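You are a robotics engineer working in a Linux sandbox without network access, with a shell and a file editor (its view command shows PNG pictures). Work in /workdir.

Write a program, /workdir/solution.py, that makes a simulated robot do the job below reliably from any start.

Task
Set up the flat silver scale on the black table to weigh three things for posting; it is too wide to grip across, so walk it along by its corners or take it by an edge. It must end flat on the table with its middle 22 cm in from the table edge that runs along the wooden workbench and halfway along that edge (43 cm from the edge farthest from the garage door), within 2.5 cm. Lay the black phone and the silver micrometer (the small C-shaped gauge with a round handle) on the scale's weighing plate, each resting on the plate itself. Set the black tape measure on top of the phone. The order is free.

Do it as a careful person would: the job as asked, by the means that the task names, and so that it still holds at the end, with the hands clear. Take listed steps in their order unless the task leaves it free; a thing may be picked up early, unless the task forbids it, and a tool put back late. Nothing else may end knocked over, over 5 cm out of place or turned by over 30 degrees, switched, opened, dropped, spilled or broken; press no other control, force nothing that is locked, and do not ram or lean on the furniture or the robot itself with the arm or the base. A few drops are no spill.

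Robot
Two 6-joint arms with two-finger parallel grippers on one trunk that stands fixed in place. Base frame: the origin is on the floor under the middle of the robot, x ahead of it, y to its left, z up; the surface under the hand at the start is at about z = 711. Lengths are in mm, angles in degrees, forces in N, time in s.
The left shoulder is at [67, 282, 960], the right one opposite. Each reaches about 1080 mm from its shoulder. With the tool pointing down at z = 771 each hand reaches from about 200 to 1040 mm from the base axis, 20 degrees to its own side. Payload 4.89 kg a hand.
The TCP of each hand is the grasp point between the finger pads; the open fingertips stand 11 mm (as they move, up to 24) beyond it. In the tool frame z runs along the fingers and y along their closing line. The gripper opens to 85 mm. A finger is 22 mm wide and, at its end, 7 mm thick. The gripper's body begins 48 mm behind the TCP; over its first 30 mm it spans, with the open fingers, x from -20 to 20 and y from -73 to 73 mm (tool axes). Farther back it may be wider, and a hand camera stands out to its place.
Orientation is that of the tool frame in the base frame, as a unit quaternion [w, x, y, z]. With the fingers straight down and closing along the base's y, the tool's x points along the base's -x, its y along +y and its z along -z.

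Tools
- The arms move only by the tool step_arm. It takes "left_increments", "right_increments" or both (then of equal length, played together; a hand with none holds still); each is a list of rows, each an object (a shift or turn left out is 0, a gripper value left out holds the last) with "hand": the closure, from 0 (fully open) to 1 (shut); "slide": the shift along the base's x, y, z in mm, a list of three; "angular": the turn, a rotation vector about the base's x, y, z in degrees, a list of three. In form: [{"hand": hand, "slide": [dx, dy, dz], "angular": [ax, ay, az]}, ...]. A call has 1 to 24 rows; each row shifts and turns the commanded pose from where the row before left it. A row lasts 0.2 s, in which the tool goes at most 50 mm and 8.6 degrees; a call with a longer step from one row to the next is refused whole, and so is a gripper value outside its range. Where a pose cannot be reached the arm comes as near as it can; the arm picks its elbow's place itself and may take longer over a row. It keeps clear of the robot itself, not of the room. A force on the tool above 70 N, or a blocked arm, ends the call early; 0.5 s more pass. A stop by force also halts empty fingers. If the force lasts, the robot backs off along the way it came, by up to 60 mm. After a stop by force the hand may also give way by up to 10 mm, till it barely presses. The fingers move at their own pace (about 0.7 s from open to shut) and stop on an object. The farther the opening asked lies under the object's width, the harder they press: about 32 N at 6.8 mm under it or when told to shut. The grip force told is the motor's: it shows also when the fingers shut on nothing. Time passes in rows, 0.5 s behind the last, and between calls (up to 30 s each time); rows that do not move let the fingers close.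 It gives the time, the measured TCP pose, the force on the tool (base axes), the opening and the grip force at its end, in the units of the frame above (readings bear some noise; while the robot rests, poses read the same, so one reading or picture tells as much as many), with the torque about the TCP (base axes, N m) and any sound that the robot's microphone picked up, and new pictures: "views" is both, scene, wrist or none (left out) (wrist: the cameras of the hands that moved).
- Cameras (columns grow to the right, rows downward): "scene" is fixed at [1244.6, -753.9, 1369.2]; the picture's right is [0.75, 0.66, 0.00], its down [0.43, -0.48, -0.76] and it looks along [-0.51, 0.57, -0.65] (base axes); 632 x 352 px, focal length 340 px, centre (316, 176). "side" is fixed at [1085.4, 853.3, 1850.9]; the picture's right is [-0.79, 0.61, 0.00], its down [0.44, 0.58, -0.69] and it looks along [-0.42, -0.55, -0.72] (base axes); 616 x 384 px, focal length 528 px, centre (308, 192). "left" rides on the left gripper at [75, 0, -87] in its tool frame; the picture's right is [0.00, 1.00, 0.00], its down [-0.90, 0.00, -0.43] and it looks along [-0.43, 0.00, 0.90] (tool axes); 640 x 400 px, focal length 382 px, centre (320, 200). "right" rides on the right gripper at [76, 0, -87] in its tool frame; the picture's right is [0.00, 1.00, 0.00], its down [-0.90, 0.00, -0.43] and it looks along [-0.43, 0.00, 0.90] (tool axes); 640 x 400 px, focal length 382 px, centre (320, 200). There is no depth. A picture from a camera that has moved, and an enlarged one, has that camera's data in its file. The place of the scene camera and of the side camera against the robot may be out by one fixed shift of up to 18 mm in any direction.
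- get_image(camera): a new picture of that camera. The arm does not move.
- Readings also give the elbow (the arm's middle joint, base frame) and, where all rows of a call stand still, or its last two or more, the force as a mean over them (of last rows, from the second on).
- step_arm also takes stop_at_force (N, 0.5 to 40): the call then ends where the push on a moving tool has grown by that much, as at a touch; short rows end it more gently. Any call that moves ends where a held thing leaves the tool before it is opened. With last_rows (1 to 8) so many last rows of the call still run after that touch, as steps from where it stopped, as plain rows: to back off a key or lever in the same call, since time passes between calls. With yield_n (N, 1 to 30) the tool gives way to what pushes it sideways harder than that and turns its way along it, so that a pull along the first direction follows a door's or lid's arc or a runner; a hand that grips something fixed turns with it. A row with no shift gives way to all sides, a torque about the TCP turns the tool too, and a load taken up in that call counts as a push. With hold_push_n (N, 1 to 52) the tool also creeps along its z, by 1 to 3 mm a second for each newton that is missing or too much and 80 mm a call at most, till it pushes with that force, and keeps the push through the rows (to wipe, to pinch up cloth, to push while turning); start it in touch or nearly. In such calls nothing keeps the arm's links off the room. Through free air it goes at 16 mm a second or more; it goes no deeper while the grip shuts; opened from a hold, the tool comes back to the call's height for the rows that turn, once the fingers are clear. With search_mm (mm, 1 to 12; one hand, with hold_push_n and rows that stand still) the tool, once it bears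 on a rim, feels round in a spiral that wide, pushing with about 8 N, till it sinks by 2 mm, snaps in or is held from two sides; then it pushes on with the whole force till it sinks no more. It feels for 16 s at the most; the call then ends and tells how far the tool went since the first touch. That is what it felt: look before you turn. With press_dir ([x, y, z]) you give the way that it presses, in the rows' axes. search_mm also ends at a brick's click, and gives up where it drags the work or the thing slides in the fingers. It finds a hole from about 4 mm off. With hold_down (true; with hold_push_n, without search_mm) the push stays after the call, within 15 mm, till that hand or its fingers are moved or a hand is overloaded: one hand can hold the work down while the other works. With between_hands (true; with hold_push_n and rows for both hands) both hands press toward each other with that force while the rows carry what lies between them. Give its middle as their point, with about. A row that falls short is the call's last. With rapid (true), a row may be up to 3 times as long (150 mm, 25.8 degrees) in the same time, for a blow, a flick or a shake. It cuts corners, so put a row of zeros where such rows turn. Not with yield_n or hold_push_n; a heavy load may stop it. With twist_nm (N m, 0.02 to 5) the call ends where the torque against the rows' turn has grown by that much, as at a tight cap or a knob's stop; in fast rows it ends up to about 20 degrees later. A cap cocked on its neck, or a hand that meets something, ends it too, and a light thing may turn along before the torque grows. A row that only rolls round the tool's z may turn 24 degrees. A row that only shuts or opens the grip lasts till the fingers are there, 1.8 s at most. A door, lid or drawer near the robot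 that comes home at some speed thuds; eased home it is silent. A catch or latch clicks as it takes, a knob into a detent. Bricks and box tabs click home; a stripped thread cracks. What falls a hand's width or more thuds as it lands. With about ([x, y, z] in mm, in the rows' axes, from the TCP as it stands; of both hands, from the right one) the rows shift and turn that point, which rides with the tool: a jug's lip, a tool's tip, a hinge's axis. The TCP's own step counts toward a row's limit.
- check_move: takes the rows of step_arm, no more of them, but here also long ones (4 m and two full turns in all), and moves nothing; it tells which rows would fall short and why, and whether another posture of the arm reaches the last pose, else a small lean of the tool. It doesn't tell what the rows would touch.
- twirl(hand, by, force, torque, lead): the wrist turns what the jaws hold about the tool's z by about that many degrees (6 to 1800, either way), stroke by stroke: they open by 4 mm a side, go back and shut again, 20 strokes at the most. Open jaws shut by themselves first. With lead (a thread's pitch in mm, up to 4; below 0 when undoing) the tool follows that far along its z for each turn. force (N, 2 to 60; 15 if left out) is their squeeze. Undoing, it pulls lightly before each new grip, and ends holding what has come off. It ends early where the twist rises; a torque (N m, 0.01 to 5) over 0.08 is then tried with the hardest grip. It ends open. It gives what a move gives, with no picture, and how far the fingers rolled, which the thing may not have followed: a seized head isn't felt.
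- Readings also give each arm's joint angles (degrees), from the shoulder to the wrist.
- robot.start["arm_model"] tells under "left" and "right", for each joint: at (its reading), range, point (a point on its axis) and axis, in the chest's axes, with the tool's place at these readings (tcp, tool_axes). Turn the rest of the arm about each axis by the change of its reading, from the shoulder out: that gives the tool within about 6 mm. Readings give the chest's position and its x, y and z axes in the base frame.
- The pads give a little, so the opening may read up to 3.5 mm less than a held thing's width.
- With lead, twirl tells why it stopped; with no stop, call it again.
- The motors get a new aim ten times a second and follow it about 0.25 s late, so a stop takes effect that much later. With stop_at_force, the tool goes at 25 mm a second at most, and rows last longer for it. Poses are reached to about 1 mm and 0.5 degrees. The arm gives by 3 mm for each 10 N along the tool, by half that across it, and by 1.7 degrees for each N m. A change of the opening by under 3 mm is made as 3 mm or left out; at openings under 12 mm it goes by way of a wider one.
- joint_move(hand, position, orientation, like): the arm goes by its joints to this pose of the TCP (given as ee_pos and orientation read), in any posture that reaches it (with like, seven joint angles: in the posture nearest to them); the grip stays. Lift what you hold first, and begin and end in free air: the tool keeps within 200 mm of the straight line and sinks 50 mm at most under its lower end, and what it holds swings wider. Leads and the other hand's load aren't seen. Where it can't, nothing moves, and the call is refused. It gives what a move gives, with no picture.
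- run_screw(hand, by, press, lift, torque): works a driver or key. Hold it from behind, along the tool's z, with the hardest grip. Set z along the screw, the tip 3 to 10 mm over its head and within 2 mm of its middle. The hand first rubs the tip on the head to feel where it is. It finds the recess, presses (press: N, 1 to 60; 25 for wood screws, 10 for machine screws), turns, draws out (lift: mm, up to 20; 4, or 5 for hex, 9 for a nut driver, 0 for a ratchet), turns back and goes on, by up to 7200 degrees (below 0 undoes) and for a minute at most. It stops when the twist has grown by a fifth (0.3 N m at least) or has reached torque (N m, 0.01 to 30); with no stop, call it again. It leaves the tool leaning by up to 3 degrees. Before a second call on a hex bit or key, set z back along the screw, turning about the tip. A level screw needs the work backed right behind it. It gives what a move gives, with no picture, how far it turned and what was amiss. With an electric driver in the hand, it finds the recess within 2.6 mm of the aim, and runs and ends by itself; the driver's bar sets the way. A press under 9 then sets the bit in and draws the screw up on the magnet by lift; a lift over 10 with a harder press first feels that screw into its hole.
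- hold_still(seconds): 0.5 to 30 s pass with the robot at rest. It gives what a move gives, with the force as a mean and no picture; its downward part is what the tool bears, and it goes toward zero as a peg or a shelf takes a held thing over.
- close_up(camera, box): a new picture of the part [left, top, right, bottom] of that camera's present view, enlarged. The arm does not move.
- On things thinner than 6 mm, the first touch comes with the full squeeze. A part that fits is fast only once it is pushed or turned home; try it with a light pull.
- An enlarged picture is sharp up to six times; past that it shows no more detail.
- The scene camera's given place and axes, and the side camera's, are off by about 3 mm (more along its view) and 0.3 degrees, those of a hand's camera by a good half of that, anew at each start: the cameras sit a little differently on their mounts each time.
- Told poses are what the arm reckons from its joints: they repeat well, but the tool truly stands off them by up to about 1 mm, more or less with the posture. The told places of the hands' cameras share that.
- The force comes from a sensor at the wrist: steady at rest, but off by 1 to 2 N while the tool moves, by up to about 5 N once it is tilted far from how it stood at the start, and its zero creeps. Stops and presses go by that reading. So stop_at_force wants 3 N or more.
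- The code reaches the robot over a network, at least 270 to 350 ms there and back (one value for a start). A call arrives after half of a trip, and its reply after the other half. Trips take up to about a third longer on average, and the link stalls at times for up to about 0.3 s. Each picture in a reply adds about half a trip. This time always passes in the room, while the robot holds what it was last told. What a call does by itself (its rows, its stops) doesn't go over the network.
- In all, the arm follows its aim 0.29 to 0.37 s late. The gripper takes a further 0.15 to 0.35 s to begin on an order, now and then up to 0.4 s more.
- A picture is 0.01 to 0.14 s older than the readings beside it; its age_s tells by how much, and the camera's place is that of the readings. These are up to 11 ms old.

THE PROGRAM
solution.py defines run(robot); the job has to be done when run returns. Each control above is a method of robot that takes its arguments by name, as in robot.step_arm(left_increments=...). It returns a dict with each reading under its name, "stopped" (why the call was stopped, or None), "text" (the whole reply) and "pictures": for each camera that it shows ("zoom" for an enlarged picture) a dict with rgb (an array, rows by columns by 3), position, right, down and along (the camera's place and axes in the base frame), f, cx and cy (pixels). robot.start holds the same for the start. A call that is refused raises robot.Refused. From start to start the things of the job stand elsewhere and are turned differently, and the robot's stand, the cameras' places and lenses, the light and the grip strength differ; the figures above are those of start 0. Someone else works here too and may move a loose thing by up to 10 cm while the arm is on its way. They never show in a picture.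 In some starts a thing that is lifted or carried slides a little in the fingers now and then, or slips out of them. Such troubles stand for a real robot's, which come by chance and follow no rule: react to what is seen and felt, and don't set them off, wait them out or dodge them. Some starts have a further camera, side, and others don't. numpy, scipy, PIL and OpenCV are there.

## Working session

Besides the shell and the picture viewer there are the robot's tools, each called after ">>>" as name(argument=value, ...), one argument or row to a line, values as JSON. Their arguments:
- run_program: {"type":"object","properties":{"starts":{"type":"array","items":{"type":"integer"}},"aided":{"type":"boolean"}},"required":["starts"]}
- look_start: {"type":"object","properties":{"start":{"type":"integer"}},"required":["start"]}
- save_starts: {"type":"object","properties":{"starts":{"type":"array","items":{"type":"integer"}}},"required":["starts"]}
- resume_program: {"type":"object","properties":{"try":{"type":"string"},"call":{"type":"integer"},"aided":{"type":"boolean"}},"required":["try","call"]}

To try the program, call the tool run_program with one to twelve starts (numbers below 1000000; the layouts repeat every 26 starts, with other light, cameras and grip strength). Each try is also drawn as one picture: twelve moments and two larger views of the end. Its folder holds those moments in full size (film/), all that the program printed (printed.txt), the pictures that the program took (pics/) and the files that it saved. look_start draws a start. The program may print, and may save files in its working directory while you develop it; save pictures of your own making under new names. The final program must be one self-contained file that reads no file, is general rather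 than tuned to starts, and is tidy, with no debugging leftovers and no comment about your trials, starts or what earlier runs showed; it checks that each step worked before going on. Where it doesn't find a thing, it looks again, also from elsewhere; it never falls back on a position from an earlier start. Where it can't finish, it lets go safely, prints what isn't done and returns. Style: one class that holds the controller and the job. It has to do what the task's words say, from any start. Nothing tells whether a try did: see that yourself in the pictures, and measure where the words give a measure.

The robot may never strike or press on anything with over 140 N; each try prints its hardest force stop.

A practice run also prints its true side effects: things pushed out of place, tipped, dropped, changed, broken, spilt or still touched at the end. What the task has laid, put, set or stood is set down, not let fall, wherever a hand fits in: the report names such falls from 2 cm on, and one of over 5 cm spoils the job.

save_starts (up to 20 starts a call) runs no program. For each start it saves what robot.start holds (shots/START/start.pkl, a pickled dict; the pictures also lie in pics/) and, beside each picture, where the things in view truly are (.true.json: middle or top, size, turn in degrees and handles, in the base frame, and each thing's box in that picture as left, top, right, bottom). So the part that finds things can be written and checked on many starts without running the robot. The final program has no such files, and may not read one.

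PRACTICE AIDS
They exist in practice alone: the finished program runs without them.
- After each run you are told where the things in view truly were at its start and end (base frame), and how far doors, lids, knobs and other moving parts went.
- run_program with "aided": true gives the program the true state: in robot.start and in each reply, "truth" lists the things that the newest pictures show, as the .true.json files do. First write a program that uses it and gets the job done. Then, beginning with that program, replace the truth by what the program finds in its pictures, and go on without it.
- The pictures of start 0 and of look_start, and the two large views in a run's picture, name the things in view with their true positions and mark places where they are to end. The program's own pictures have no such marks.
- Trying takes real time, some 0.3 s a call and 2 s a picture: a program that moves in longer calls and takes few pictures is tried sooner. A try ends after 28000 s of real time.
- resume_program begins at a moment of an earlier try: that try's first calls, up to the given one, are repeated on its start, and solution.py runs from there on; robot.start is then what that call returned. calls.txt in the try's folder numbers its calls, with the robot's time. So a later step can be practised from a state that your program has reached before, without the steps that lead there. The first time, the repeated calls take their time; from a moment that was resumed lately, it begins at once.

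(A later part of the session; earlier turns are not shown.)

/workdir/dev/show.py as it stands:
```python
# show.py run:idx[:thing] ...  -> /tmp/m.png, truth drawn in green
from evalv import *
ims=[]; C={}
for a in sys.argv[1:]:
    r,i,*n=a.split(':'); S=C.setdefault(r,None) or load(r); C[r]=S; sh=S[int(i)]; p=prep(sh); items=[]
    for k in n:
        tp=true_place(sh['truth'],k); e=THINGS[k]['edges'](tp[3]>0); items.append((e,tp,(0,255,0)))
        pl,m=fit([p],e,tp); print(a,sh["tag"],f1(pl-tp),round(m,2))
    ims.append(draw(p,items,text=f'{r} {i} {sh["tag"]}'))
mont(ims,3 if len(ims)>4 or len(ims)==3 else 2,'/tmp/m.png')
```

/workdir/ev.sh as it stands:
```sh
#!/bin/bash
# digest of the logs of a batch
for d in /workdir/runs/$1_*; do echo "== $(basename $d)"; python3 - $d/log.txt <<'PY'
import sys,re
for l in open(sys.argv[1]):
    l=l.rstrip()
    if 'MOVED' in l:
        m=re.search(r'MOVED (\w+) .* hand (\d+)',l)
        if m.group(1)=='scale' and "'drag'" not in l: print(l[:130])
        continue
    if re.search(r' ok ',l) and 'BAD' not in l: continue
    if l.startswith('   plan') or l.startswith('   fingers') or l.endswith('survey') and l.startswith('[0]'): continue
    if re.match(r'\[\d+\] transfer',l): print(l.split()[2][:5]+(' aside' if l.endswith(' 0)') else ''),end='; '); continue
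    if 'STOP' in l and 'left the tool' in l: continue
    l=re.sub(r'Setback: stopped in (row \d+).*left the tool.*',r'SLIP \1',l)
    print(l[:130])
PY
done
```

>>> run_program(
  starts=[18,19,22,23,24,25],
  aided=true,
)

```text
start 18: the program ran to its end; ended at 738 s after 366 calls; force stops 0; side effects: none; picture: runs/019_start18/film.png
truly, at the start (base frame, mm): parts scale middle [862.0, 302.0, 720.0], turned 90.0 degrees; black card table top [666.0, -16.0, 711.0], turned 90.0 degrees; mobile phone middle [579.0, -11.0, 716.0], turned 147.0 degrees; parts scale pan top [844.0, 302.0, 729.0], turned 90.0 degrees; micrometer middle [430.0, 381.0, 718.0], turned 5.0 degrees; tape measure middle [535.0, -149.0, 728.0], turned 42.0 degrees; test supply middle [563.0, 590.0, 763.0], turned 90.0 degrees; test supply power key middle [645.0, 626.0, 738.0], slid to -0.0 (shut 0.0, open 2.0); tape hook middle [562.0, -157.0, 725.0], slid to -0.0 (shut 0.0, open 210.0); test supply plug middle [417.0, 720.0, 811.0], turned 90.0 degrees; yellow square head middle [388.0, -140.0, 721.0], slid to -0.0 (shut -20.0, open 301.0); red test probe middle [800.0, 547.0, 722.0], turned -90.0 degrees; test supply cord middle [447.0, 693.0, 731.0]; micrometer thimble middle [386.0, 361.0, 720.0], turned to 1441.2 degrees (shut 0.0, open 18000.0); combination square middle [381.0, 10.0, 717.0], turned 76.0 degrees; two-core probe lead middle [732.0, 707.0, 714.0]
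truly, at the end (base frame, mm): parts scale middle [668.0, 200.0, 720.0], turned 92.0 degrees; black card table top [666.0, -16.0, 711.0], turned 90.0 degrees; mobile phone middle [652.0, 167.0, 734.0], turned -178.0 degrees; parts scale pan top [650.0, 200.0, 729.0], turned 92.0 degrees; micrometer middle [652.0, 252.0, 736.0], turned 6.0 degrees; tape measure middle [654.0, 172.0, 756.0], turned 23.0 degrees; short bush bracket middle [377.0, -369.0, 780.0], turned to 0.0 degrees (shut 0.0, open 45.0); test supply plug middle [417.0, 720.0, 811.0], turned 90.0 degrees; test supply middle [563.0, 590.0, 763.0], turned 90.0 degrees; blue bleed nipple cap middle [627.0, -420.0, 788.0], turned 99.0 degrees; far sway bar arm middle [284.0, -494.0, 753.0], turned to -0.1 degrees (shut 0.0, open 25.0); test supply cord middle [447.0, 693.0, 731.0]; test supply power key middle [645.0, 626.0, 738.0], slid to -0.0 (shut 0.0, open 2.0); yellow square head middle [388.0, -140.0, 721.0], slid to -0.0 (shut -20.0, open 301.0); square lock nut middle [379.0, -129.0, 724.0], turned to 180.0 degrees (shut 0.0, open 180.0)
truly, parts that move: test supply power key slides from 0 (shut) to 2 (open) mm: -0 at the start, -0 to -0 on the way, -0 at the end; tape hook slides from 0 (shut) to 210 (open) mm: -0 at the start, -0 to -0 on the way, -0 at the end; yellow square head slides from -20 (shut) to 301 (open) mm: -0 at the start, -0 to -0 on the way, -0 at the end; micrometer thimble turns from 0 (shut) to 18000 (open) degrees: 1441.2 at the start, 1428.7 to 1441.2 on the way, 1428.7 at the end; short bush bracket turns from 0 (shut) to 45 (open) degrees: 0 at the start, 0 to 0 on the way, 0 at the end; far sway bar arm turns from 0 (shut) to 25 (open) degrees: -0.1 at the start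, -0.1 to -0.1 on the way, -0.1 at the end; micrometer ratchet turns from 0 (shut) to 360 (open) degrees: 0 at the start, 0 to 0 on the way, -0 at the end; micrometer spindle slides from 0 (shut) to 25 (open) mm: 2 at the start, 2 to 2 on the way, 2 at the end

start 19: the program ran to its end; ended at 1639 s after 920 calls; force stops 0; side effects: none; picture: runs/019_start19/film.png
truly, at the start (base frame, mm): parts scale middle [891.0, 42.0, 720.0], turned 90.0 degrees; black card table top [666.0, -66.0, 711.0], turned 90.0 degrees; mobile phone middle [590.0, -34.0, 716.0], turned -3.0 degrees; parts scale pan top [873.0, 42.0, 729.0], turned 90.0 degrees; micrometer middle [356.0, 274.0, 718.0], turned -32.0 degrees; tape measure middle [594.0, -149.0, 728.0], turned 127.0 degrees; test supply middle [563.0, 540.0, 763.0], turned 90.0 degrees; tape lock slide middle [618.0, -135.0, 725.0], slid to 0.0 (shut 0.0, open 6.0); tape hook middle [605.0, -123.0, 725.0], slid to -0.0 (shut 0.0, open 210.0); phone power key middle [610.0, -74.0, 717.0], slid to -0.0 (shut 0.0, open 1.0); test supply power key middle [645.0, 576.0, 738.0], slid to -0.0 (shut 0.0, open 2.0); loom connector middle [878.0, -320.0, 802.0], turned to -1.1 degrees (shut -15.0, open 60.0); sway bar middle [818.0, -490.0, 757.0], turned 99.0 degrees; red test probe middle [800.0, 497.0, 722.0], turned -90.0 degrees; blue bleed nipple cap middle [627.0, -470.0, 788.0], turned 99.0 degrees; micrometer thimble middle [308.0, 283.0, 720.0], turned to 1441.2 degrees (shut 0.0, open 18000.0)
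truly, at the end (base frame, mm): parts scale middle [668.0, 138.0, 720.0], turned 89.0 degrees; black card table top [666.0, -66.0, 711.0], turned 90.0 degrees; mobile phone middle [650.0, 107.0, 734.0], turned -1.0 degrees; parts scale pan top [650.0, 138.0, 729.0], turned 89.0 degrees; micrometer middle [557.0, 239.0, 718.0], turned 11.0 degrees; tape measure middle [594.0, -149.0, 728.0], turned 127.0 degrees; short bush bracket middle [377.0, -419.0, 780.0], turned to 0.0 degrees (shut 0.0, open 45.0); test supply plug middle [417.0, 670.0, 811.0], turned 90.0 degrees; test supply middle [563.0, 540.0, 763.0], turned 90.0 degrees; blue bleed nipple cap middle [627.0, -470.0, 788.0], turned 99.0 degrees; test supply cord middle [447.0, 643.0, 731.0]; far sway bar arm middle [284.0, -544.0, 753.0], turned to -0.1 degrees (shut 0.0, open 25.0); test supply power key middle [645.0, 576.0, 738.0], slid to -0.0 (shut 0.0, open 2.0); yellow square head middle [388.0, -190.0, 721.0], slid to -0.0 (shut -20.0, open 301.0); square lock nut middle [379.0, -179.0, 724.0], turned to 180.0 degrees (shut 0.0, open 180.0)
truly, parts that move: tape lock slide slides from 0 (shut) to 6 (open) mm: 0 at the start, 0 to 0 on the way, 0 at the end; tape hook slides from 0 (shut) to 210 (open) mm: -0 at the start, -0 to -0 on the way, -0 at the end; phone power key slides from 0 (shut) to 1 (open) mm: -0 at the start, -0 to -0 on the way, -0 at the end; test supply power key slides from 0 (shut) to 2 (open) mm: -0 at the start, -0 to -0 on the way, -0 at the end; loom connector turns from -15 (shut) to 60 (open) degrees: -1.1 at the start, -1.1 to -1.1 on the way, -1.1 at the end; micrometer thimble turns from 0 (shut) to 18000 (open) degrees: 1441.2 at the start, 1423.9 to 1441.2 on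 the way, 1425.6 at the end; short bush bracket turns from 0 (shut) to 45 (open) degrees: 0 at the start, 0 to 0 on the way, 0 at the end; far sway bar arm turns from 0 (shut) to 25 (open) degrees: -0.1 at the start, -0.1 to -0.1 on the way, -0.1 at the end

start 22: the program ran to its end; ended at 5196 s after 3441 calls; force stops 0; side effects: micrometer was let fall 3 cm into its place; picture: runs/019_start22/film.png
truly, at the start (base frame, mm): parts scale middle [887.0, 208.0, 720.0], turned 90.0 degrees; black card table top [716.0, -66.0, 711.0], turned 90.0 degrees; mobile phone middle [837.0, -87.0, 716.0], turned -94.0 degrees; parts scale pan top [869.0, 208.0, 729.0], turned 90.0 degrees; micrometer middle [510.0, 221.0, 718.0], turned -130.0 degrees; tape measure middle [571.0, -124.0, 728.0], turned 15.0 degrees; micrometer ratchet middle [544.0, 289.0, 721.0], turned to 0.0 degrees (shut 0.0, open 360.0); micrometer thimble middle [526.0, 267.0, 720.0], turned to 1441.2 degrees (shut 0.0, open 18000.0); tape hook middle [591.0, -143.0, 725.0], slid to -0.0 (shut 0.0, open 210.0); tape lock slide middle [575.0, -152.0, 725.0], slid to 0.0 (shut 0.0, open 6.0); phone power key middle [796.0, -106.0, 717.0], slid to -0.0 (shut 0.0, open 1.0); phone volume key middle [800.0, -56.0, 717.0], slid to -0.0 (shut 0.0, open 1.0); test supply middle [613.0, 540.0, 763.0], turned 90.0 degrees; yellow square head middle [438.0, -190.0, 721.0], slid to -0.0 (shut -20.0, open 301.0); combination square middle [431.0, -40.0, 717.0], turned 76.0 degrees; sway bar middle [869.0, -490.0, 757.0], turned 99.0 degrees
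truly, at the end (base frame, mm): parts scale middle [718.0, 144.0, 720.0], turned 92.0 degrees; black card table top [716.0, -66.0, 711.0], turned 90.0 degrees; mobile phone middle [700.0, 109.0, 734.0], turned 2.0 degrees; parts scale pan top [700.0, 143.0, 729.0], turned 92.0 degrees; micrometer middle [593.0, 206.0, 718.0], turned -146.0 degrees; tape measure middle [571.0, -124.0, 728.0], turned 15.0 degrees; short bush bracket middle [427.0, -419.0, 780.0], turned to 0.0 degrees (shut 0.0, open 45.0); test supply plug middle [467.0, 670.0, 811.0], turned 90.0 degrees; far sway bar arm middle [334.0, -543.0, 753.0], turned to -0.1 degrees (shut 0.0, open 25.0); test supply middle [613.0, 540.0, 763.0], turned 90.0 degrees; blue bleed nipple cap middle [677.0, -470.0, 788.0], turned 99.0 degrees; yellow square head middle [438.0, -190.0, 721.0], slid to -0.0 (shut -20.0, open 301.0); square lock nut middle [429.0, -178.0, 724.0], turned to 180.0 degrees (shut 0.0, open 180.0)
truly, parts that move: micrometer ratchet turns from 0 (shut) to 360 (open) degrees: 0 at the start, 0 to 0 on the way, 0 at the end; micrometer thimble turns from 0 (shut) to 18000 (open) degrees: 1441.2 at the start, 1436.7 to 1441.4 on the way, 1436.7 at the end; tape hook slides from 0 (shut) to 210 (open) mm: -0 at the start, -0 to -0 on the way, -0 at the end; tape lock slide slides from 0 (shut) to 6 (open) mm: 0 at the start, 0 to 0 on the way, 0 at the end; phone power key slides from 0 (shut) to 1 (open) mm: -0 at the start, -0 to 0.9 on the way, -0 at the end; phone volume key slides from 0 (shut) to 1 (open) mm: -0 at the start, -0 to -0 on the way, -0 at the end; yellow square head slides from -20 (shut) to 301 (open) mm: -0 at the start, -0 to -0 on the way, -0 at the end; short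 bush bracket turns from 0 (shut) to 45 (open) degrees: 0 at the start, 0 to 0 on the way, 0 at the end

start 23: the program ran to its end; ended at 1250 s after 774 calls; force stops 0; side effects: tape measure tipped; picture: runs/019_start23/film.png
truly, at the start (base frame, mm): parts scale middle [920.0, 155.0, 720.0], turned 90.0 degrees; black card table top [716.0, -66.0, 711.0], turned 90.0 degrees; mobile phone middle [713.0, -103.0, 716.0], turned -134.0 degrees; parts scale pan top [902.0, 155.0, 729.0], turned 90.0 degrees; micrometer middle [563.0, 79.0, 718.0], turned 82.0 degrees; tape measure middle [579.0, -115.0, 728.0], turned -164.0 degrees; tape hook middle [558.0, -96.0, 725.0], slid to -0.0 (shut 0.0, open 210.0); yellow square head middle [438.0, -190.0, 721.0], slid to -0.0 (shut -20.0, open 301.0); tape lock slide middle [575.0, -87.0, 725.0], slid to 0.0 (shut 0.0, open 6.0); phone power key middle [669.0, -92.0, 717.0], slid to -0.0 (shut 0.0, open 1.0); short bush bracket middle [427.0, -419.0, 780.0], turned to 0.0 degrees (shut 0.0, open 45.0); micrometer ratchet middle [570.0, 4.0, 721.0], turned to 0.0 degrees (shut 0.0, open 360.0); combination square middle [431.0, -40.0, 717.0], turned 76.0 degrees; test supply middle [613.0, 540.0, 763.0], turned 90.0 degrees; red test probe middle [850.0, 497.0, 722.0], turned -90.0 degrees; micrometer thimble middle [574.0, 32.0, 720.0], turned to 1441.2 degrees (shut 0.0, open 18000.0)
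truly, at the end (base frame, mm): parts scale middle [715.0, 146.0, 720.0], turned 93.0 degrees; black card table top [716.0, -66.0, 711.0], turned 90.0 degrees; mobile phone middle [694.0, 112.0, 734.0], turned 4.0 degrees; parts scale pan top [697.0, 145.0, 729.0], turned 93.0 degrees; micrometer middle [706.0, 190.0, 736.0], turned 4.0 degrees; tape measure middle [658.0, 30.0, 738.0], turned 155.0 degrees; short bush bracket middle [427.0, -419.0, 780.0], turned to 0.0 degrees (shut 0.0, open 45.0); test supply plug middle [467.0, 670.0, 811.0], turned 90.0 degrees; far sway bar arm middle [334.0, -544.0, 753.0], turned to -0.1 degrees (shut 0.0, open 25.0); test supply middle [613.0, 540.0, 763.0], turned 90.0 degrees; blue bleed nipple cap middle [677.0, -470.0, 788.0], turned 99.0 degrees; yellow square head middle [438.0, -190.0, 721.0], slid to -0.0 (shut -20.0, open 301.0); square lock nut middle [429.0, -179.0, 724.0], turned to 180.0 degrees (shut 0.0, open 180.0)
truly, parts that move: tape hook slides from 0 (shut) to 210 (open) mm: -0 at the start, -0 to -0 on the way, -0 at the end; yellow square head slides from -20 (shut) to 301 (open) mm: -0 at the start, -0 to -0 on the way, -0 at the end; tape lock slide slides from 0 (shut) to 6 (open) mm: 0 at the start, 0 to 0 on the way, 0 at the end; phone power key slides from 0 (shut) to 1 (open) mm: -0 at the start, -0 to -0 on the way, -0 at the end; short bush bracket turns from 0 (shut) to 45 (open) degrees: 0 at the start, 0 to 0 on the way, 0 at the end; micrometer ratchet turns from 0 (shut) to 360 (open) degrees: 0 at the start, 0 to 4.7 on the way, 4.7 at the end; micrometer thimble turns from 0 (shut) to 18000 (open) degrees: 1441.2 at the start, 1425.8 to 1816.5 on the way, 1814.3 at the end; micrometer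 spindle slides from 0 (shut) to 25 (open) mm: 2 at the start, 2 to 2.5 on the way, 2.5 at the end

start 24: the program ran to its end; ended at 1101 s after 706 calls; force stops 0; side effects: micrometer tipped; picture: runs/019_start24/film.png
truly, at the start (base frame, mm): parts scale middle [822.0, 116.0, 720.0], turned 90.0 degrees; black card table top [666.0, -16.0, 711.0], turned 90.0 degrees; mobile phone middle [705.0, -80.0, 716.0], turned -13.0 degrees; parts scale pan top [804.0, 116.0, 729.0], turned 90.0 degrees; micrometer middle [404.0, 383.0, 718.0], turned -178.0 degrees; tape measure middle [556.0, -86.0, 728.0], turned -120.0 degrees; tape hook middle [528.0, -86.0, 725.0], slid to -0.0 (shut 0.0, open 210.0); tape lock slide middle [534.0, -69.0, 725.0], slid to 0.0 (shut 0.0, open 6.0); yellow square head middle [388.0, -140.0, 721.0], slid to -0.0 (shut -20.0, open 301.0); phone volume key middle [669.0, -112.0, 717.0], slid to -0.0 (shut 0.0, open 1.0); phone power key middle [718.0, -123.0, 717.0], slid to -0.0 (shut 0.0, open 1.0); micrometer ratchet middle [477.0, 403.0, 721.0], turned to 0.0 degrees (shut 0.0, open 360.0); short bush bracket middle [377.0, -369.0, 780.0], turned to 0.0 degrees (shut 0.0, open 45.0); micrometer thimble middle [449.0, 402.0, 720.0], turned to 1441.2 degrees (shut 0.0, open 18000.0); micrometer spindle middle [401.0, 401.0, 718.0], slid to 2.0 (shut 0.0, open 25.0); combination square middle [381.0, 10.0, 717.0], turned 76.0 degrees
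truly, at the end (base frame, mm): parts scale middle [669.0, 194.0, 720.0], turned 89.0 degrees; black card table top [666.0, -16.0, 711.0], turned 90.0 degrees; mobile phone middle [649.0, 160.0, 734.0], turned 0.0 degrees; parts scale pan top [651.0, 194.0, 729.0], turned 89.0 degrees; micrometer middle [680.0, 254.0, 736.0], turned 178.0 degrees; tape measure middle [556.0, -86.0, 728.0], turned -120.0 degrees; short bush bracket middle [377.0, -369.0, 780.0], turned to 0.0 degrees (shut 0.0, open 45.0); test supply plug middle [417.0, 720.0, 811.0], turned 90.0 degrees; test supply middle [563.0, 590.0, 763.0], turned 90.0 degrees; blue bleed nipple cap middle [627.0, -420.0, 788.0], turned 99.0 degrees; far sway bar arm middle [284.0, -494.0, 753.0], turned to -0.1 degrees (shut 0.0, open 25.0); test supply cord middle [447.0, 693.0, 731.0]; test supply power key middle [645.0, 626.0, 738.0], slid to -0.0 (shut 0.0, open 2.0); yellow square head middle [388.0, -140.0, 721.0], slid to -0.0 (shut -20.0, open 301.0); square lock nut middle [379.0, -129.0, 724.0], turned to 180.0 degrees (shut 0.0, open 180.0)
truly, parts that move: tape hook slides from 0 (shut) to 210 (open) mm: -0 at the start, -0 to -0 on the way, -0 at the end; tape lock slide slides from 0 (shut) to 6 (open) mm: 0 at the start, 0 to 0 on the way, 0 at the end; yellow square head slides from -20 (shut) to 301 (open) mm: -0 at the start, -0 to -0 on the way, -0 at the end; phone volume key slides from 0 (shut) to 1 (open) mm: -0 at the start, -0 to -0 on the way, -0 at the end; phone power key slides from 0 (shut) to 1 (open) mm: -0 at the start, -0 to -0 on the way, -0 at the end; micrometer ratchet turns from 0 (shut) to 360 (open) degrees: 0 at the start, 0 to 0 on the way, -0 at the end; short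 bush bracket turns from 0 (shut) to 45 (open) degrees: 0 at the start, 0 to 0 on the way, 0 at the end; micrometer thimble turns from 0 (shut) to 18000 (open) degrees: 1441.2 at the start, 1441.2 to 1458.7 on the way, 1457.9 at the end

start 25: the program ran to its end; ended at 913 s after 577 calls; force stops 0; side effects: micrometer tipped; picture: runs/019_start25/film.png
truly, at the start (base frame, mm): parts scale middle [751.0, 290.0, 720.0], turned 90.0 degrees; black card table top [616.0, -66.0, 711.0], turned 90.0 degrees; mobile phone middle [669.0, -103.0, 716.0], turned 54.0 degrees; parts scale pan top [733.0, 290.0, 729.0], turned 90.0 degrees; micrometer middle [475.0, 302.0, 718.0], turned 164.0 degrees; tape measure middle [518.0, -121.0, 728.0], turned -179.0 degrees; micrometer ratchet middle [550.0, 298.0, 721.0], turned to 0.0 degrees (shut 0.0, open 360.0); micrometer thimble middle [524.0, 306.0, 720.0], turned to 1441.2 degrees (shut 0.0, open 18000.0); test supply middle [513.0, 540.0, 763.0], turned 90.0 degrees; red test probe middle [750.0, 497.0, 722.0], turned -90.0 degrees; loom connector middle [828.0, -320.0, 802.0], turned to -1.1 degrees (shut -15.0, open 60.0); parts scale tare button middle [837.0, 345.0, 730.0], slid to -0.0 (shut 0.0, open 2.0); caliper slider middle [903.0, -147.0, 719.0], slid to 55.0 (shut 0.0, open 150.0); sway bar middle [768.0, -490.0, 757.0], turned 99.0 degrees; dial caliper middle [921.0, -155.0, 714.0], turned 10.0 degrees; caliper thumb wheel middle [933.0, -155.0, 715.0], turned to 573.0 degrees (shut -20.0, open 1600.0)
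truly, at the end (base frame, mm): parts scale middle [621.0, 145.0, 720.0], turned 87.0 degrees; black card table top [616.0, -66.0, 711.0], turned 90.0 degrees; mobile phone middle [598.0, 112.0, 734.0], turned 178.0 degrees; parts scale pan top [603.0, 146.0, 729.0], turned 87.0 degrees; micrometer middle [643.0, 201.0, 736.0], turned 176.0 degrees; tape measure middle [518.0, -121.0, 728.0], turned -179.0 degrees; test supply plug middle [367.0, 670.0, 811.0], turned 90.0 degrees; short bush bracket middle [327.0, -419.0, 780.0], turned to 0.0 degrees (shut 0.0, open 45.0); test supply middle [513.0, 540.0, 763.0], turned 90.0 degrees; blue bleed nipple cap middle [577.0, -470.0, 788.0], turned 99.0 degrees; far sway bar arm middle [234.0, -544.0, 753.0], turned to -0.1 degrees (shut 0.0, open 25.0); yellow square head middle [338.0, -190.0, 721.0], slid to -0.0 (shut -20.0, open 301.0); sway bar middle [768.0, -490.0, 757.0], turned 99.0 degrees; square lock nut middle [329.0, -179.0, 724.0], turned to 180.0 degrees (shut 0.0, open 180.0)
truly, parts that move: micrometer ratchet turns from 0 (shut) to 360 (open) degrees: 0 at the start, 0 to 0 on the way, 0 at the end; micrometer thimble turns from 0 (shut) to 18000 (open) degrees: 1441.2 at the start, 1426 to 1442.4 on the way, 1442.4 at the end; loom connector turns from -15 (shut) to 60 (open) degrees: -1.1 at the start, -1.1 to -1.1 on the way, -1.1 at the end; parts scale tare button slides from 0 (shut) to 2 (open) mm: -0 at the start, -0 to -0 on the way, -0 at the end; caliper slider slides from 0 (shut) to 150 (open) mm: 55 at the start, 55 to 55 on the way, 55 at the end; caliper thumb wheel turns from -20 (shut) to 1600 (open) degrees: 573 at the start, 573 to 573 on the way, 573 at the end; short bush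 bracket turns from 0 (shut) to 45 (open) degrees: 0 at the start, 0 to 0 on the way, 0 at the end; far sway bar arm turns from 0 (shut) to 25 (open) degrees: -0.1 at the start, -0.1 to -0.1 on the way, -0.1 at the end
```

```bash
cd /workdir; ./ev.sh 019 > /tmp/e.txt; awk '/^==/{n=0} n++<24' /tmp/e.txt | cut -c1-125
```

```text
== 019_start18
[48] drag left (747 243 32 -90 35 -0) way (-196 -106)
phone; Setback: INJECTED phone 38
phone; [88] PUSH phone (624 96 174 -1) tilt 17 gap -29 off scale
[100] DRAW phone (624 70 -179 0) tilt 0 gap 3
phone; Setback: INJECTED phone 40
phone; [137] PUSH phone (671 70 178 0) tilt 0 gap 1 off scale
[150] DRAW phone (671 70 178 0) tilt 0 gap 1
phone; micro; Setback: INJECTED micrometer 31
micro; SLIP row 4
tape; Setback: INJECTED tape 11
  [264] #38 look tape ok 0.47 (639 80 30 0) err (4.3 -6.8 -1.4 0.0) BAD tilt 28
tape; [264] PUSH tape (635 87 31 0) tilt 28 gap -9 off scale
[277] DRAW tape (633 81 28 0) tilt 0 gap -2
tape; Setback: INJECTED tape 1
  [313] #44 look tape ok 0.40 (660 80 26 0) err (6.4 -7.6 -1.2 0.0) BAD tilt 27
tape; [313] PUSH tape (654 88 27 0) tilt 27 gap -8 off scale
[326] DRAW tape (652 82 23 0) tilt 0 gap -1
tape; Done.
table err (-1.3 2.4 -0.1 0.0) real 491 cpu 40
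== 019_start19
[48] drag left (777 93 32 -90 35 0) way (-229 98)
phone; Setback: INJECTED phone 38
phone; [89] PUSH phone (623 42 -1 0) tilt 21 gap -26 off scale
[101] DRAW phone (623 15 -1 0) tilt 0 gap 1
phone; Setback: INJECTED phone 42
  [137] #20 look phone MISS 0.41 (674 30 -1 0) err (5.7 4.3 0.5 0.0) BAD tilt 16
[137] survey
phone; [166] PUSH phone (668 19 -1 0) tilt 14 gap -4 off scale
[178] DRAW phone (668 15 -1 0) tilt 0 gap -0
phone; micro; Setback: INJECTED micrometer -12
micro; [241] DRAW micrometer (499 228 -13 0) tilt 2 gap 13
micro; Setback: INJECTED micrometer 31
micro; [277] PUSH micrometer (558 233 2 -11) tilt 29 gap -15 off scale
micro; [293] PUSH micrometer (557 239 11 0) tilt 3 gap -6 off scale
micro; [309] PUSH micrometer (557 239 11 0) tilt 3 gap -6 off scale
micro; [325] PUSH micrometer (557 239 11 0) tilt 3 gap -6 off scale
micro; [341] PUSH micrometer (557 239 11 0) tilt 3 gap -6 off scale
micro; [357] PUSH micrometer (557 239 11 0) tilt 3 gap -6 off scale
micro; [373] PUSH micrometer (557 239 11 0) tilt 3 gap -6 off scale
micro; [389] PUSH micrometer (557 239 11 0) tilt 3 gap -6 off scale
micro; [405] PUSH micrometer (557 239 11 0) tilt 3 gap -6 off scale
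micro; [421] PUSH micrometer (557 239 11 0) tilt 3 gap -6 off scale
micro; [437] PUSH micrometer (557 239 11 0) tilt 3 gap -6 off scale
== 019_start22
[50] drag left (774 169 32 -90 35 0) way (-173 -69)
phone; SLIP row 3
phone; Setback: INJECTED phone -1
  [114] #18 look phone ok 0.50 (702 262 2 0) err (-82.0 271.6 57.1 1.0) BAD tilt 7
phone; [114] PUSH phone (784 -9 -55 -1) tilt 7 gap -11 off scale
  [127] #19 look phone MISS 0.37 (687 31 2 0) err (-96.7 39.4 57.0 1.0) BAD tilt 7
[127] survey
  [156] #25 survey phone ok 0.51 (728 262 2 0) err (-56.1 269.9 57.2 1.0) BAD tilt 7
  [161] #26 look phone MISS 0.36 (667 31 2 0) err (-116.7 39.1 56.9 1.0) BAD tilt 7
[161] survey
  [190] #32 survey phone ok 0.50 (728 260 2 0) err (-56.2 268.2 57.2 1.0) BAD tilt 7
phone; [190] PUSH phone (784 -8 -55 -1) tilt 7 gap -12 off scale
  [203] #33 look phone MISS 0.36 (688 28 2 0) err (-96.1 36.5 56.9 1.0) BAD tilt 7
[203] survey
  [232] #39 survey phone ok 0.51 (726 258 2 0) err (-57.8 265.9 57.4 1.0) BAD tilt 7
  [237] #40 look phone MISS 0.37 (667 31 2 0) err (-116.7 39.4 57.1 1.0) BAD tilt 7
[237] survey
  [266] #46 survey phone ok 0.52 (727 260 2 0) err (-56.4 268.5 57.2 1.0) BAD tilt 7
phone; [266] PUSH phone (784 -8 -55 -1) tilt 7 gap -12 off scale
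  [280] #47 look phone MISS 0.37 (688 29 2 0) err (-96.2 37.2 56.8 1.0) BAD tilt 7
[280] survey
  [309] #53 survey phone ok 0.51 (720 260 2 0) err (-63.7 268.5 57.4 1.0) BAD tilt 7
  [314] #54 look phone MISS 0.36 (668 31 2 0) err (-116.4 39.4 56.9 1.0) BAD tilt 7
== 019_start23
micro aside; [75] drag left (802 149 32 -90 35 0) way (-205 -9)
  #13 confirm fails, truly off by 99
Setback: the scale is not where it was
[88] drag left (888 181 32 90 35 -0) way (-290 -52)
Setback: the fingers did not shut on the rim
[107] drag left (895 162 32 -89 35 0) way (-297 -53)
Setback: the fingers did not shut on the rim
[126] drag left (908 178 32 -88 35 1) way (-310 -55)
  #19 confirm fails, truly off by 4
Setback: the scale is not where it was
[140] drag left (907 202 32 -88 35 1) way (-310 -54)
  #21 confirm fails, truly off by 4
Setback: the scale is not where it was
[155] drag right (909 142 32 -88 35 1) way (-309 -55)
[174] drag left (858 176 32 -87 35 2) way (-260 -47)
[193] drag left (864 151 32 -87 35 2) way (-264 -47)
[211] drag left (673 141 32 -87 35 2) way (-74 -14)
phone; Setback: INJECTED phone 25
phone; [254] PUSH phone (702 6 -61 -1) tilt 7 gap -28 off scale
phone; Setback: INJECTED phone -13
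phone; [294] PUSH phone (708 -16 -56 -1) tilt 6 gap -5 off scale
phone; micro; Setback: INJECTED micrometer 8
micro; [365] PUSH micrometer (593 239 52 0) tilt 3 gap -2 off scale
== 019_start24
[48] drag left (708 172 32 90 35 -0) way (-157 80)
phone; Setback: INJECTED phone 6
phone; [88] PUSH phone (666 75 -1 0) tilt 14 gap -4 off scale
[101] DRAW phone (666 71 -1 0) tilt 0 gap -0
phone; Setback: INJECTED phone 29
phone; [137] PUSH phone (659 76 -1 0) tilt 14 gap -5 off scale
[150] DRAW phone (659 71 0 0) tilt 0 gap -1
phone; micro; Setback: INJECTED micrometer 28
  [214] #30 look micrometer ok 0.40 (583 285 179 0) err (-0.5 -32.7 -0.3 0.0) BAD tilt 177
micro; [214] PUSH micrometer (584 318 179 0) tilt 177 gap 17 off scale
  [226] #31 look micrometer MISS 0.38 (545 320 363 0) err (-39.1 1.9 -176.0 0.0) BAD tilt 177
[226] survey
  [255] #37 survey micrometer ok 0.39 (545 321 360 0) err (-39.2 2.6 -179.5 0.0) BAD tilt 177
  [259] #38 look micrometer ok 0.41 (545 321 357 0) err (-39.2 3.3 177.8 0.0) BAD tilt 177
micro;   [265] #39 hover micrometer ok 0.35 (545 322 359 0) err (-38.7 4.1 179.7 0.0) BAD tilt 177
  [269] #40 hover micrometer ok 0.35 (545 322 -0 0) err (-38.7 3.7 -179.3 0.0) BAD tilt 177
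Setback: INJECTED micrometer 52
  [284] #42 look micrometer MISS 0.28 (641 257 359 18) err (-39.3 3.3 -179.4 0.0) BAD tilt 177
[284] survey
  [313] #48 survey micrometer MISS 0.24 (741 264 342 18) err (60.8 10.4 164.5 0.0) BAD tilt 177
  [317] #49 survey micrometer MISS 0.31 (647 259 358 18) err (-33.1 4.7 -179.7 0.0) BAD tilt 177
  [321] #50 survey micrometer MISS 0.31 (647 258 360 18) err (-33.4 4.1 -177.9 0.0) BAD tilt 177
  [366] #59 survey micrometer MISS 0.28 (643 -414 187 0) err (-36.6 -668.2 8.9 -18.0) BAD tilt 177
== 019_start25
[46] drag right (676 200 32 0 -0 35) way (-135 -145)
phone; Setback: INJECTED phone -5
phone; [88] PUSH phone (641 -12 104 0) tilt 7 gap -13 off scale
[100] DRAW phone (642 -25 102 0) tilt 0 gap 1
phone; Setback: INJECTED phone 43
phone; [133] PUSH phone (596 22 140 -1) tilt 9 gap -35 off scale
[145] DRAW phone (599 -9 148 0) tilt 0 gap 1
phone; micro; Setback: INJECTED micrometer 18
  [206] #30 look micrometer MISS 0.38 (509 280 2 0) err (-36.2 -2.1 -179.6 0.0) BAD tilt 178
[206] survey
  [235] #36 survey micrometer ok 0.40 (508 281 0 0) err (-36.6 -1.3 178.0 0.0) BAD tilt 178
micro;   [241] #37 hover micrometer ok 0.36 (506 281 1 0) err (-38.9 -0.8 178.6 0.0) BAD tilt 178
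  [245] #38 hover micrometer ok 0.33 (509 286 0 0) err (-35.9 3.9 178.1 0.0) BAD tilt 178
Setback: INJECTED micrometer 47
  [260] #40 look micrometer MISS 0.24 (692 210 338 18) err (49.1 8.7 162.3 0.0) BAD tilt 177
[260] survey
  [291] #46 survey micrometer MISS 0.26 (1027 -108 10 0) err (384.2 -308.6 -165.8 -18.0) BAD tilt 177
  [295] #47 survey micrometer MISS 0.28 (596 82 356 18) err (-47.2 -119.1 179.5 0.0) BAD tilt 177
  [302] #48 survey micrometer MISS 0.26 (963 -150 185 0) err (319.6 -351.3 9.4 -18.0) BAD tilt 177
  [349] #57 survey micrometer MISS 0.23 (576 113 189 29) err (-67.1 -87.5 13.2 11.0) BAD tilt 177
  [354] #58 survey micrometer MISS 0.28 (596 82 356 18) err (-47.4 -119.1 179.7 0.0) BAD tilt 177
  [358] #59 survey micrometer MISS 0.25 (629 -335 181 0) err (-13.9 -536.3 5.1 -18.0) BAD tilt 177
  [363] #60 survey micrometer MISS 0.24 (693 210 338 18) err (50.0 8.9 162.3 0.0) BAD tilt 177
```

```bash
cd /workdir; sed -n '/\[75\] drag/,/\[229\]/p' runs/019_start23/log.txt | cut -c1-135 | head -48; awk '/019_start23/{n=1} n&&n++>24' /tmp/e.txt | head -14 | cut -c1-125
```

```text
[75] drag left (802 149 32 -90 35 0) way (-205 -9)
  [78] MOVED scale (920 155 0 0)->(1006 197 -1 0) tilt 0 hand 138 w 30/72 in ['drag', 'drag', 'feel']
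  #13 confirm fails, truly off by 99
Setback: the scale is not where it was
  [87] #14 look scale ok 0.76 (1002 198 -0 0) err (-4.1 1.3 0.7 0.0)  
[88] drag left (888 181 32 90 35 -0) way (-290 -52)
  [96] STOP stopped in row 2 (left hand): the held thing left the tool; the commanded pose is now the 
  [96] MOVED scale (1006 197 -1 0)->(1010 199 0 0) tilt 0 hand 127 w 0/72 in ['drag', 'set_opening', 'set_opening']
   fingers 0.0->30.0 (3.1 0.9 -0.6) (2.5 0.4 -1.3)
Setback: the fingers did not shut on the rim
  [106] #16 look scale ok 0.82 (1008 199 1 0) err (-3.6 0.3 0.7 0.0)  
[107] drag left (895 162 32 -89 35 0) way (-297 -53)
  [115] STOP stopped in row 2 (left hand): the held thing left the tool; the commanded pose is now the 
  [115] MOVED scale (1010 199 0 0)->(1020 200 1 0) tilt 0 hand 126 w 0/72 in ['drag', 'set_opening', 'set_opening']
  [116] MOVED scale (1020 200 1 0)->(1025 200 2 0) tilt 0 hand 136 w 30/72 in ['drag', 'set_opening', 'set_opening']
   fingers 0.0->30.0 (0.9 -0.2 -0.3) (2.4 -0.2 -0.3)
Setback: the fingers did not shut on the rim
  [125] #18 look scale ok 0.82 (1021 200 362 0) err (-4.0 0.4 0.3 0.0)  
[126] drag left (908 178 32 -88 35 1) way (-310 -55)
  #19 confirm fails, truly off by 4
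Setback: the scale is not where it was
  [139] #20 look scale ok 0.83 (1021 200 2 0) err (-3.9 0.3 0.3 0.0)  
[140] drag left (907 202 32 -88 35 1) way (-310 -54)
  #21 confirm fails, truly off by 4
Setback: the scale is not where it was
  [153] #22 look scale ok 0.83 (1021 201 362 0) err (-4.1 0.6 0.3 0.0)  
[155] drag right (909 142 32 -88 35 1) way (-309 -55)
   fingers 30.5->11.1 (-1.7 0.2 -0.6) (-2.6 -1.7 0.8)
  [164] STOP stopped in row 8 (right hand): the held thing left the tool; the commanded pose is now the
  [164] MOVED scale (1025 200 2 0)->(976 192 2 0) tilt 0 hand 206 w 85/0 in ['drag', 'drag', 'shift']
   fingers 0.0->30.0 (-1.5 0.1 -0.8) (-1.3 0.4 0.0)
  [173] #24 look scale ok 0.86 (972 193 3 0) err (-4.3 0.7 0.6 0.0)  
[174] drag left (858 176 32 -87 35 2) way (-260 -47)
   fingers 30.0->10.5 (2.6 0.1 -0.5) (2.1 0.8 1.9)
  [183] STOP stopped in row 2 (left hand): the held thing left the tool; the commanded pose is now the 
   fingers 0.0->30.0 (2.8 0.3 0.3) (2.6 0.2 -0.3)
  [192] #26 look scale ok 0.86 (976 193 3 0) err (-4.2 0.8 0.8 0.0)  
[193] drag left (864 151 32 -87 35 2) way (-264 -47)
   fingers 29.7->11.6 (2.9 0.6 -0.5) (0.8 1.0 1.6)
  [202] STOP stopped in row 23 (left hand): the held thing left the tool; the commanded pose is now the
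  [202] MOVED scale (976 192 2 0)->(789 160 3 0) tilt 0 hand 340 w 0/30 in ['drag', 'drag', 'shift']
   fingers 0.0->30.0 (3.1 0.4 -1.5) (2.9 0.1 -1.1)
  [210] #28 look scale ok 0.88 (786 160 3 0) err (-3.4 0.2 0.5 0.0)  
[211] drag left (673 141 32 -87 35 2) way (-74 -14)
   fingers 30.5->11.9 (2.2 0.0 -0.4) (1.2 0.6 0.0)
  [220] MOVED scale (789 160 3 0)->(715 146 3 0) tilt 0 hand 196 w 12/30 in ['drag', 'drag', 'shift']
   fingers 11.9->30.5 (5.5 0.5 -1.2) (3.0 0.4 -1.0)
  [227] #30 look scale ok 0.91 (712 146 4 0) err (-2.5 -0.1 0.5 0.0)  
[377] DRAW micrometer (593 239 52 0) tilt 3 gap -2
micro; Setback: INJECTED micrometer 2
micro; tape; Setback: INJECTED tape 24
  [466] #64 look tape MISS 0.28 (788 141 274 18) err (130.1 111.3 119.4 29.0) BAD tilt 90
[466] survey
  [495] #70 survey tape MISS 0.31 (602 -378 93 0) err (-56.5 -408.2 -62.1 11.0) BAD tilt 90
  [499] #71 survey tape MISS 0.22 (384 -206 76 0) err (-274.4 -236.1 -79.1 11.0) BAD tilt 90
  [503] #72 survey tape MISS 0.23 (484 -175 345 0) err (-174.3 -204.9 -169.8 11.0) BAD tilt 90
  [550] #81 survey tape MISS 0.31 (724 188 -4 18) err (66.3 157.6 -158.7 29.0) BAD tilt 90
  [555] #82 survey tape MISS 0.28 (623 -359 96 0) err (-35.3 -388.9 -59.3 11.0) BAD tilt 90
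  [560] #83 survey tape MISS 0.26 (721 192 9 18) err (62.6 162.4 -145.7 29.0) BAD tilt 90
  [566] #84 survey tape MISS 0.26 (791 143 274 18) err (133.1 113.1 119.4 29.0) BAD tilt 90
Setback: not found: tape
  [571] #85 look tape MISS 0.27 (788 141 275 18) err (130.4 111.4 119.5 29.0) BAD tilt 90
```

```bash
cd /workdir/dev; python3 show.py 019_start23:14:scale 019_start23:15:scale 019_start23:19:scale 019_start22:18:phone 019_start22:25 019_start19:20:phone
```

```text
019_start23:14:scale view<look (-4.1 1.3 0.7 0.0) 0.76
019_start23:15:scale confirm<confirm (-0.4 -0.9 0.6 0.0) 0.44
019_start23:19:scale confirm<confirm (-2.4 6.4 0.1 0.0) 0.44
019_start22:18:phone view<look (-3.1 1.0 -0.9 0.0) 0.38
019_start19:20:phone view<look (5.7 4.4 0.4 0.0) 0.41
```

View /tmp/m.png

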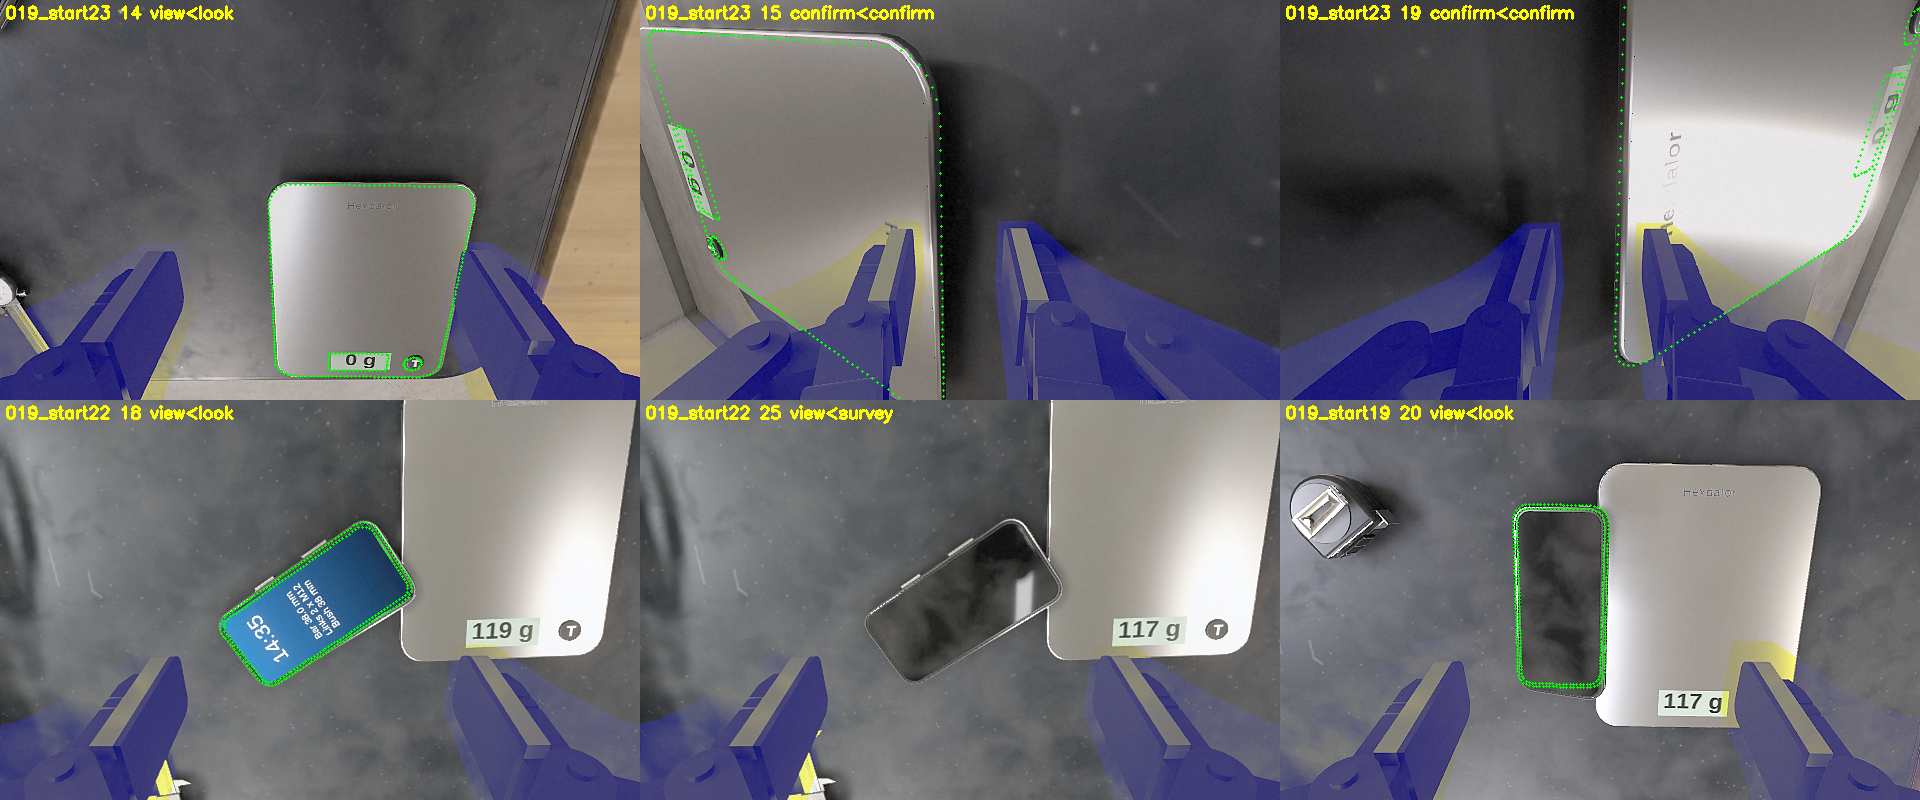

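```bash
cd /workdir; sed -n '/transfer phone/,/\[114\] PUSH/p' runs/019_start22/log.txt | cut -c1-140 | head -22; grep -h "hover phone\|hover micro\|hover tape" runs/019_start{18,19,23,24,25}/log.txt | grep -v BAD | awk '{print $4,$6,$12,$13,$14}' | tr '\n' ';' | cut -c1-2500
```

```text
[66] transfer phone (835 -88 266 0) -> (703 113 362 18)
   plan right -94 turn 96
  [73] #11 hover phone ok 0.53 (836 -90 266 0) err (-2.4 -3.3 -0.3 0.0)  
  [77] #12 hover phone ok 0.51 (836 -89 266 0) err (-1.8 -2.3 -0.0 0.0)  
   fingers 85.3->76.8 (-0.4 0.3 0.4) (-0.3 1.0 0.1)
  [83] STOP stopped in row 3 (right hand): the held thing left the tool; the commanded pose is now the
Setback: stopped in row 3 (right hand): the held thing left the tool; the commanded pose is now the measured one
  [90] #14 look phone ok 0.36 (833 -88 264 0) err (-5.4 0.2 -2.4 0.0)  
[90] transfer phone (833 -88 264 0) -> (703 113 362 18)
   plan right -96 turn 99
  [96] #15 hover phone ok 0.35 (835 -89 266 0) err (-3.4 -1.1 -0.0 0.0)  
  [100] #16 hover phone ok 0.48 (836 -85 266 0) err (-2.3 2.8 0.4 0.0)  
   fingers 85.3->76.8 (0.0 0.2 0.2) (0.0 0.2 0.1)
  [106] MOVED phone (838 -87 -94 0)->(836 -88 -94 27) tilt 1 hand 44 w 85/77 in ['carry', 'move', 'move']
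  [107] MOVED phone (836 -88 -94 27)->(784 -9 -55 -1) tilt 7 hand 105 w 85/85 in ['carry', 'carry', 'move']
Setback: INJECTED phone -1
  [114] #18 look phone ok 0.50 (702 262 2 0) err (-82.0 271.6 57.1 1.0) BAD tilt 7
[114] transfer phone (702 262 2 0) -> (703 113 362 18)
[114] PUSH phone (784 -9 -55 -1) tilt 7 gap -11 off scale
[190] transfer phone (728 260 2 0) -> (702 113 2 18)
[190] PUSH phone (784 -8 -55 -1) tilt 7 gap -12 off scale
  [203] #33 look scale ok 0.77 (719 147 362 0) err (1.4 2.7 -0.0 0.0)  
phone 0.53 (-1.1 -0.8 0.2;phone 0.56 (1.7 -0.2 0.1;phone 0.51 (-2.5 -0.9 -0.5;phone 0.55 (-0.2 3.1 -0.4;phone 0.57 (-0.5 -0.6 0.4;phone 0.57 (-0.4 2.9 0.2;micrometer 0.63 (0.4 1.0 2.6;micrometer 0.65 (0.1 0.5 -1.1;micrometer 0.53 (0.5 2.6 1.1;micrometer 0.51 (-0.3 -0.6 -1.7;tape 0.65 (-2.9 -1.7 0.0;tape 0.58 (-0.5 0.0 -2.5;tape 0.68 (-3.0 -1.5 0.1;tape 0.55 (0.1 -2.3 0.4;tape 0.65 (-3.9 -1.3 -0.4;tape 0.57 (-1.0 -0.4 0.0;phone 0.50 (0.3 0.0 0.6;phone 0.62 (1.6 1.4 0.7;phone 0.52 (2.1 -0.3 0.9;phone 0.61 (1.3 2.1 0.6;phone 0.51 (0.6 0.4 -0.1;phone 0.63 (1.8 1.6 0.1;micrometer 0.60 (0.5 0.9 1.4;micrometer 0.66 (-0.9 -2.8 0.5;micrometer 0.63 (-0.4 2.0 0.8;micrometer 0.67 (-0.4 -2.4 -0.2;micrometer 0.62 (-0.7 -1.8 0.4;micrometer 0.63 (1.9 -0.4 -0.6;phone 0.59 (-2.3 -2.7 -0.2;phone 0.58 (-1.5 1.2 0.0;phone 0.53 (0.7 -4.1 -0.5;phone 0.59 (-1.4 -1.6 -0.1;phone 0.53 (1.3 -3.8 -0.3;phone 0.57 (-1.3 -1.5 0.0;micrometer 0.67 (5.1 0.5 -0.3;micrometer 0.65 (-2.9 0.6 1.7;micrometer 0.66 (-1.5 3.1 2.0;micrometer 0.66 (5.0 -1.4 -0.2;micrometer 0.67 (-0.7 2.7 2.1;micrometer 0.66 (4.9 -2.5 -0.1;tape 0.57 (1.9 -2.2 -0.8;tape 0.53 (0.3 -0.1 -2.7;phone 0.53 (1.8 -2.2 0.1;phone 0.56 (-0.5 -2.4 -0.3;phone 0.53 (0.9 -2.1 0.1;phone 0.63 (-0.3 -2.4 0.2;phone 0.53 (-0.3 -2.0 -0.6;phone 0.63 (-0.3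 -2.3 -0.4;micrometer 0.70 (0.7 1.9 -1.1;micrometer 0.59 (-0.2 -0.4 1.0;phone 0.58 (-1.5 -2.9 -0.6;phone 0.56 (-0.4 -0.0 -0.6;phone 0.55 (1.1 -1.9 -0.6;phone 0.53 (0.2 0.0 0.1;phone 0.54 (1.4 -0.7 0.3;phone 0.51 (-1.6 0.5 0.1;micrometer 0.69 (-0.8 -1.9 -1.3;micrometer 0.62 (2.1 1.1 0.9;
```

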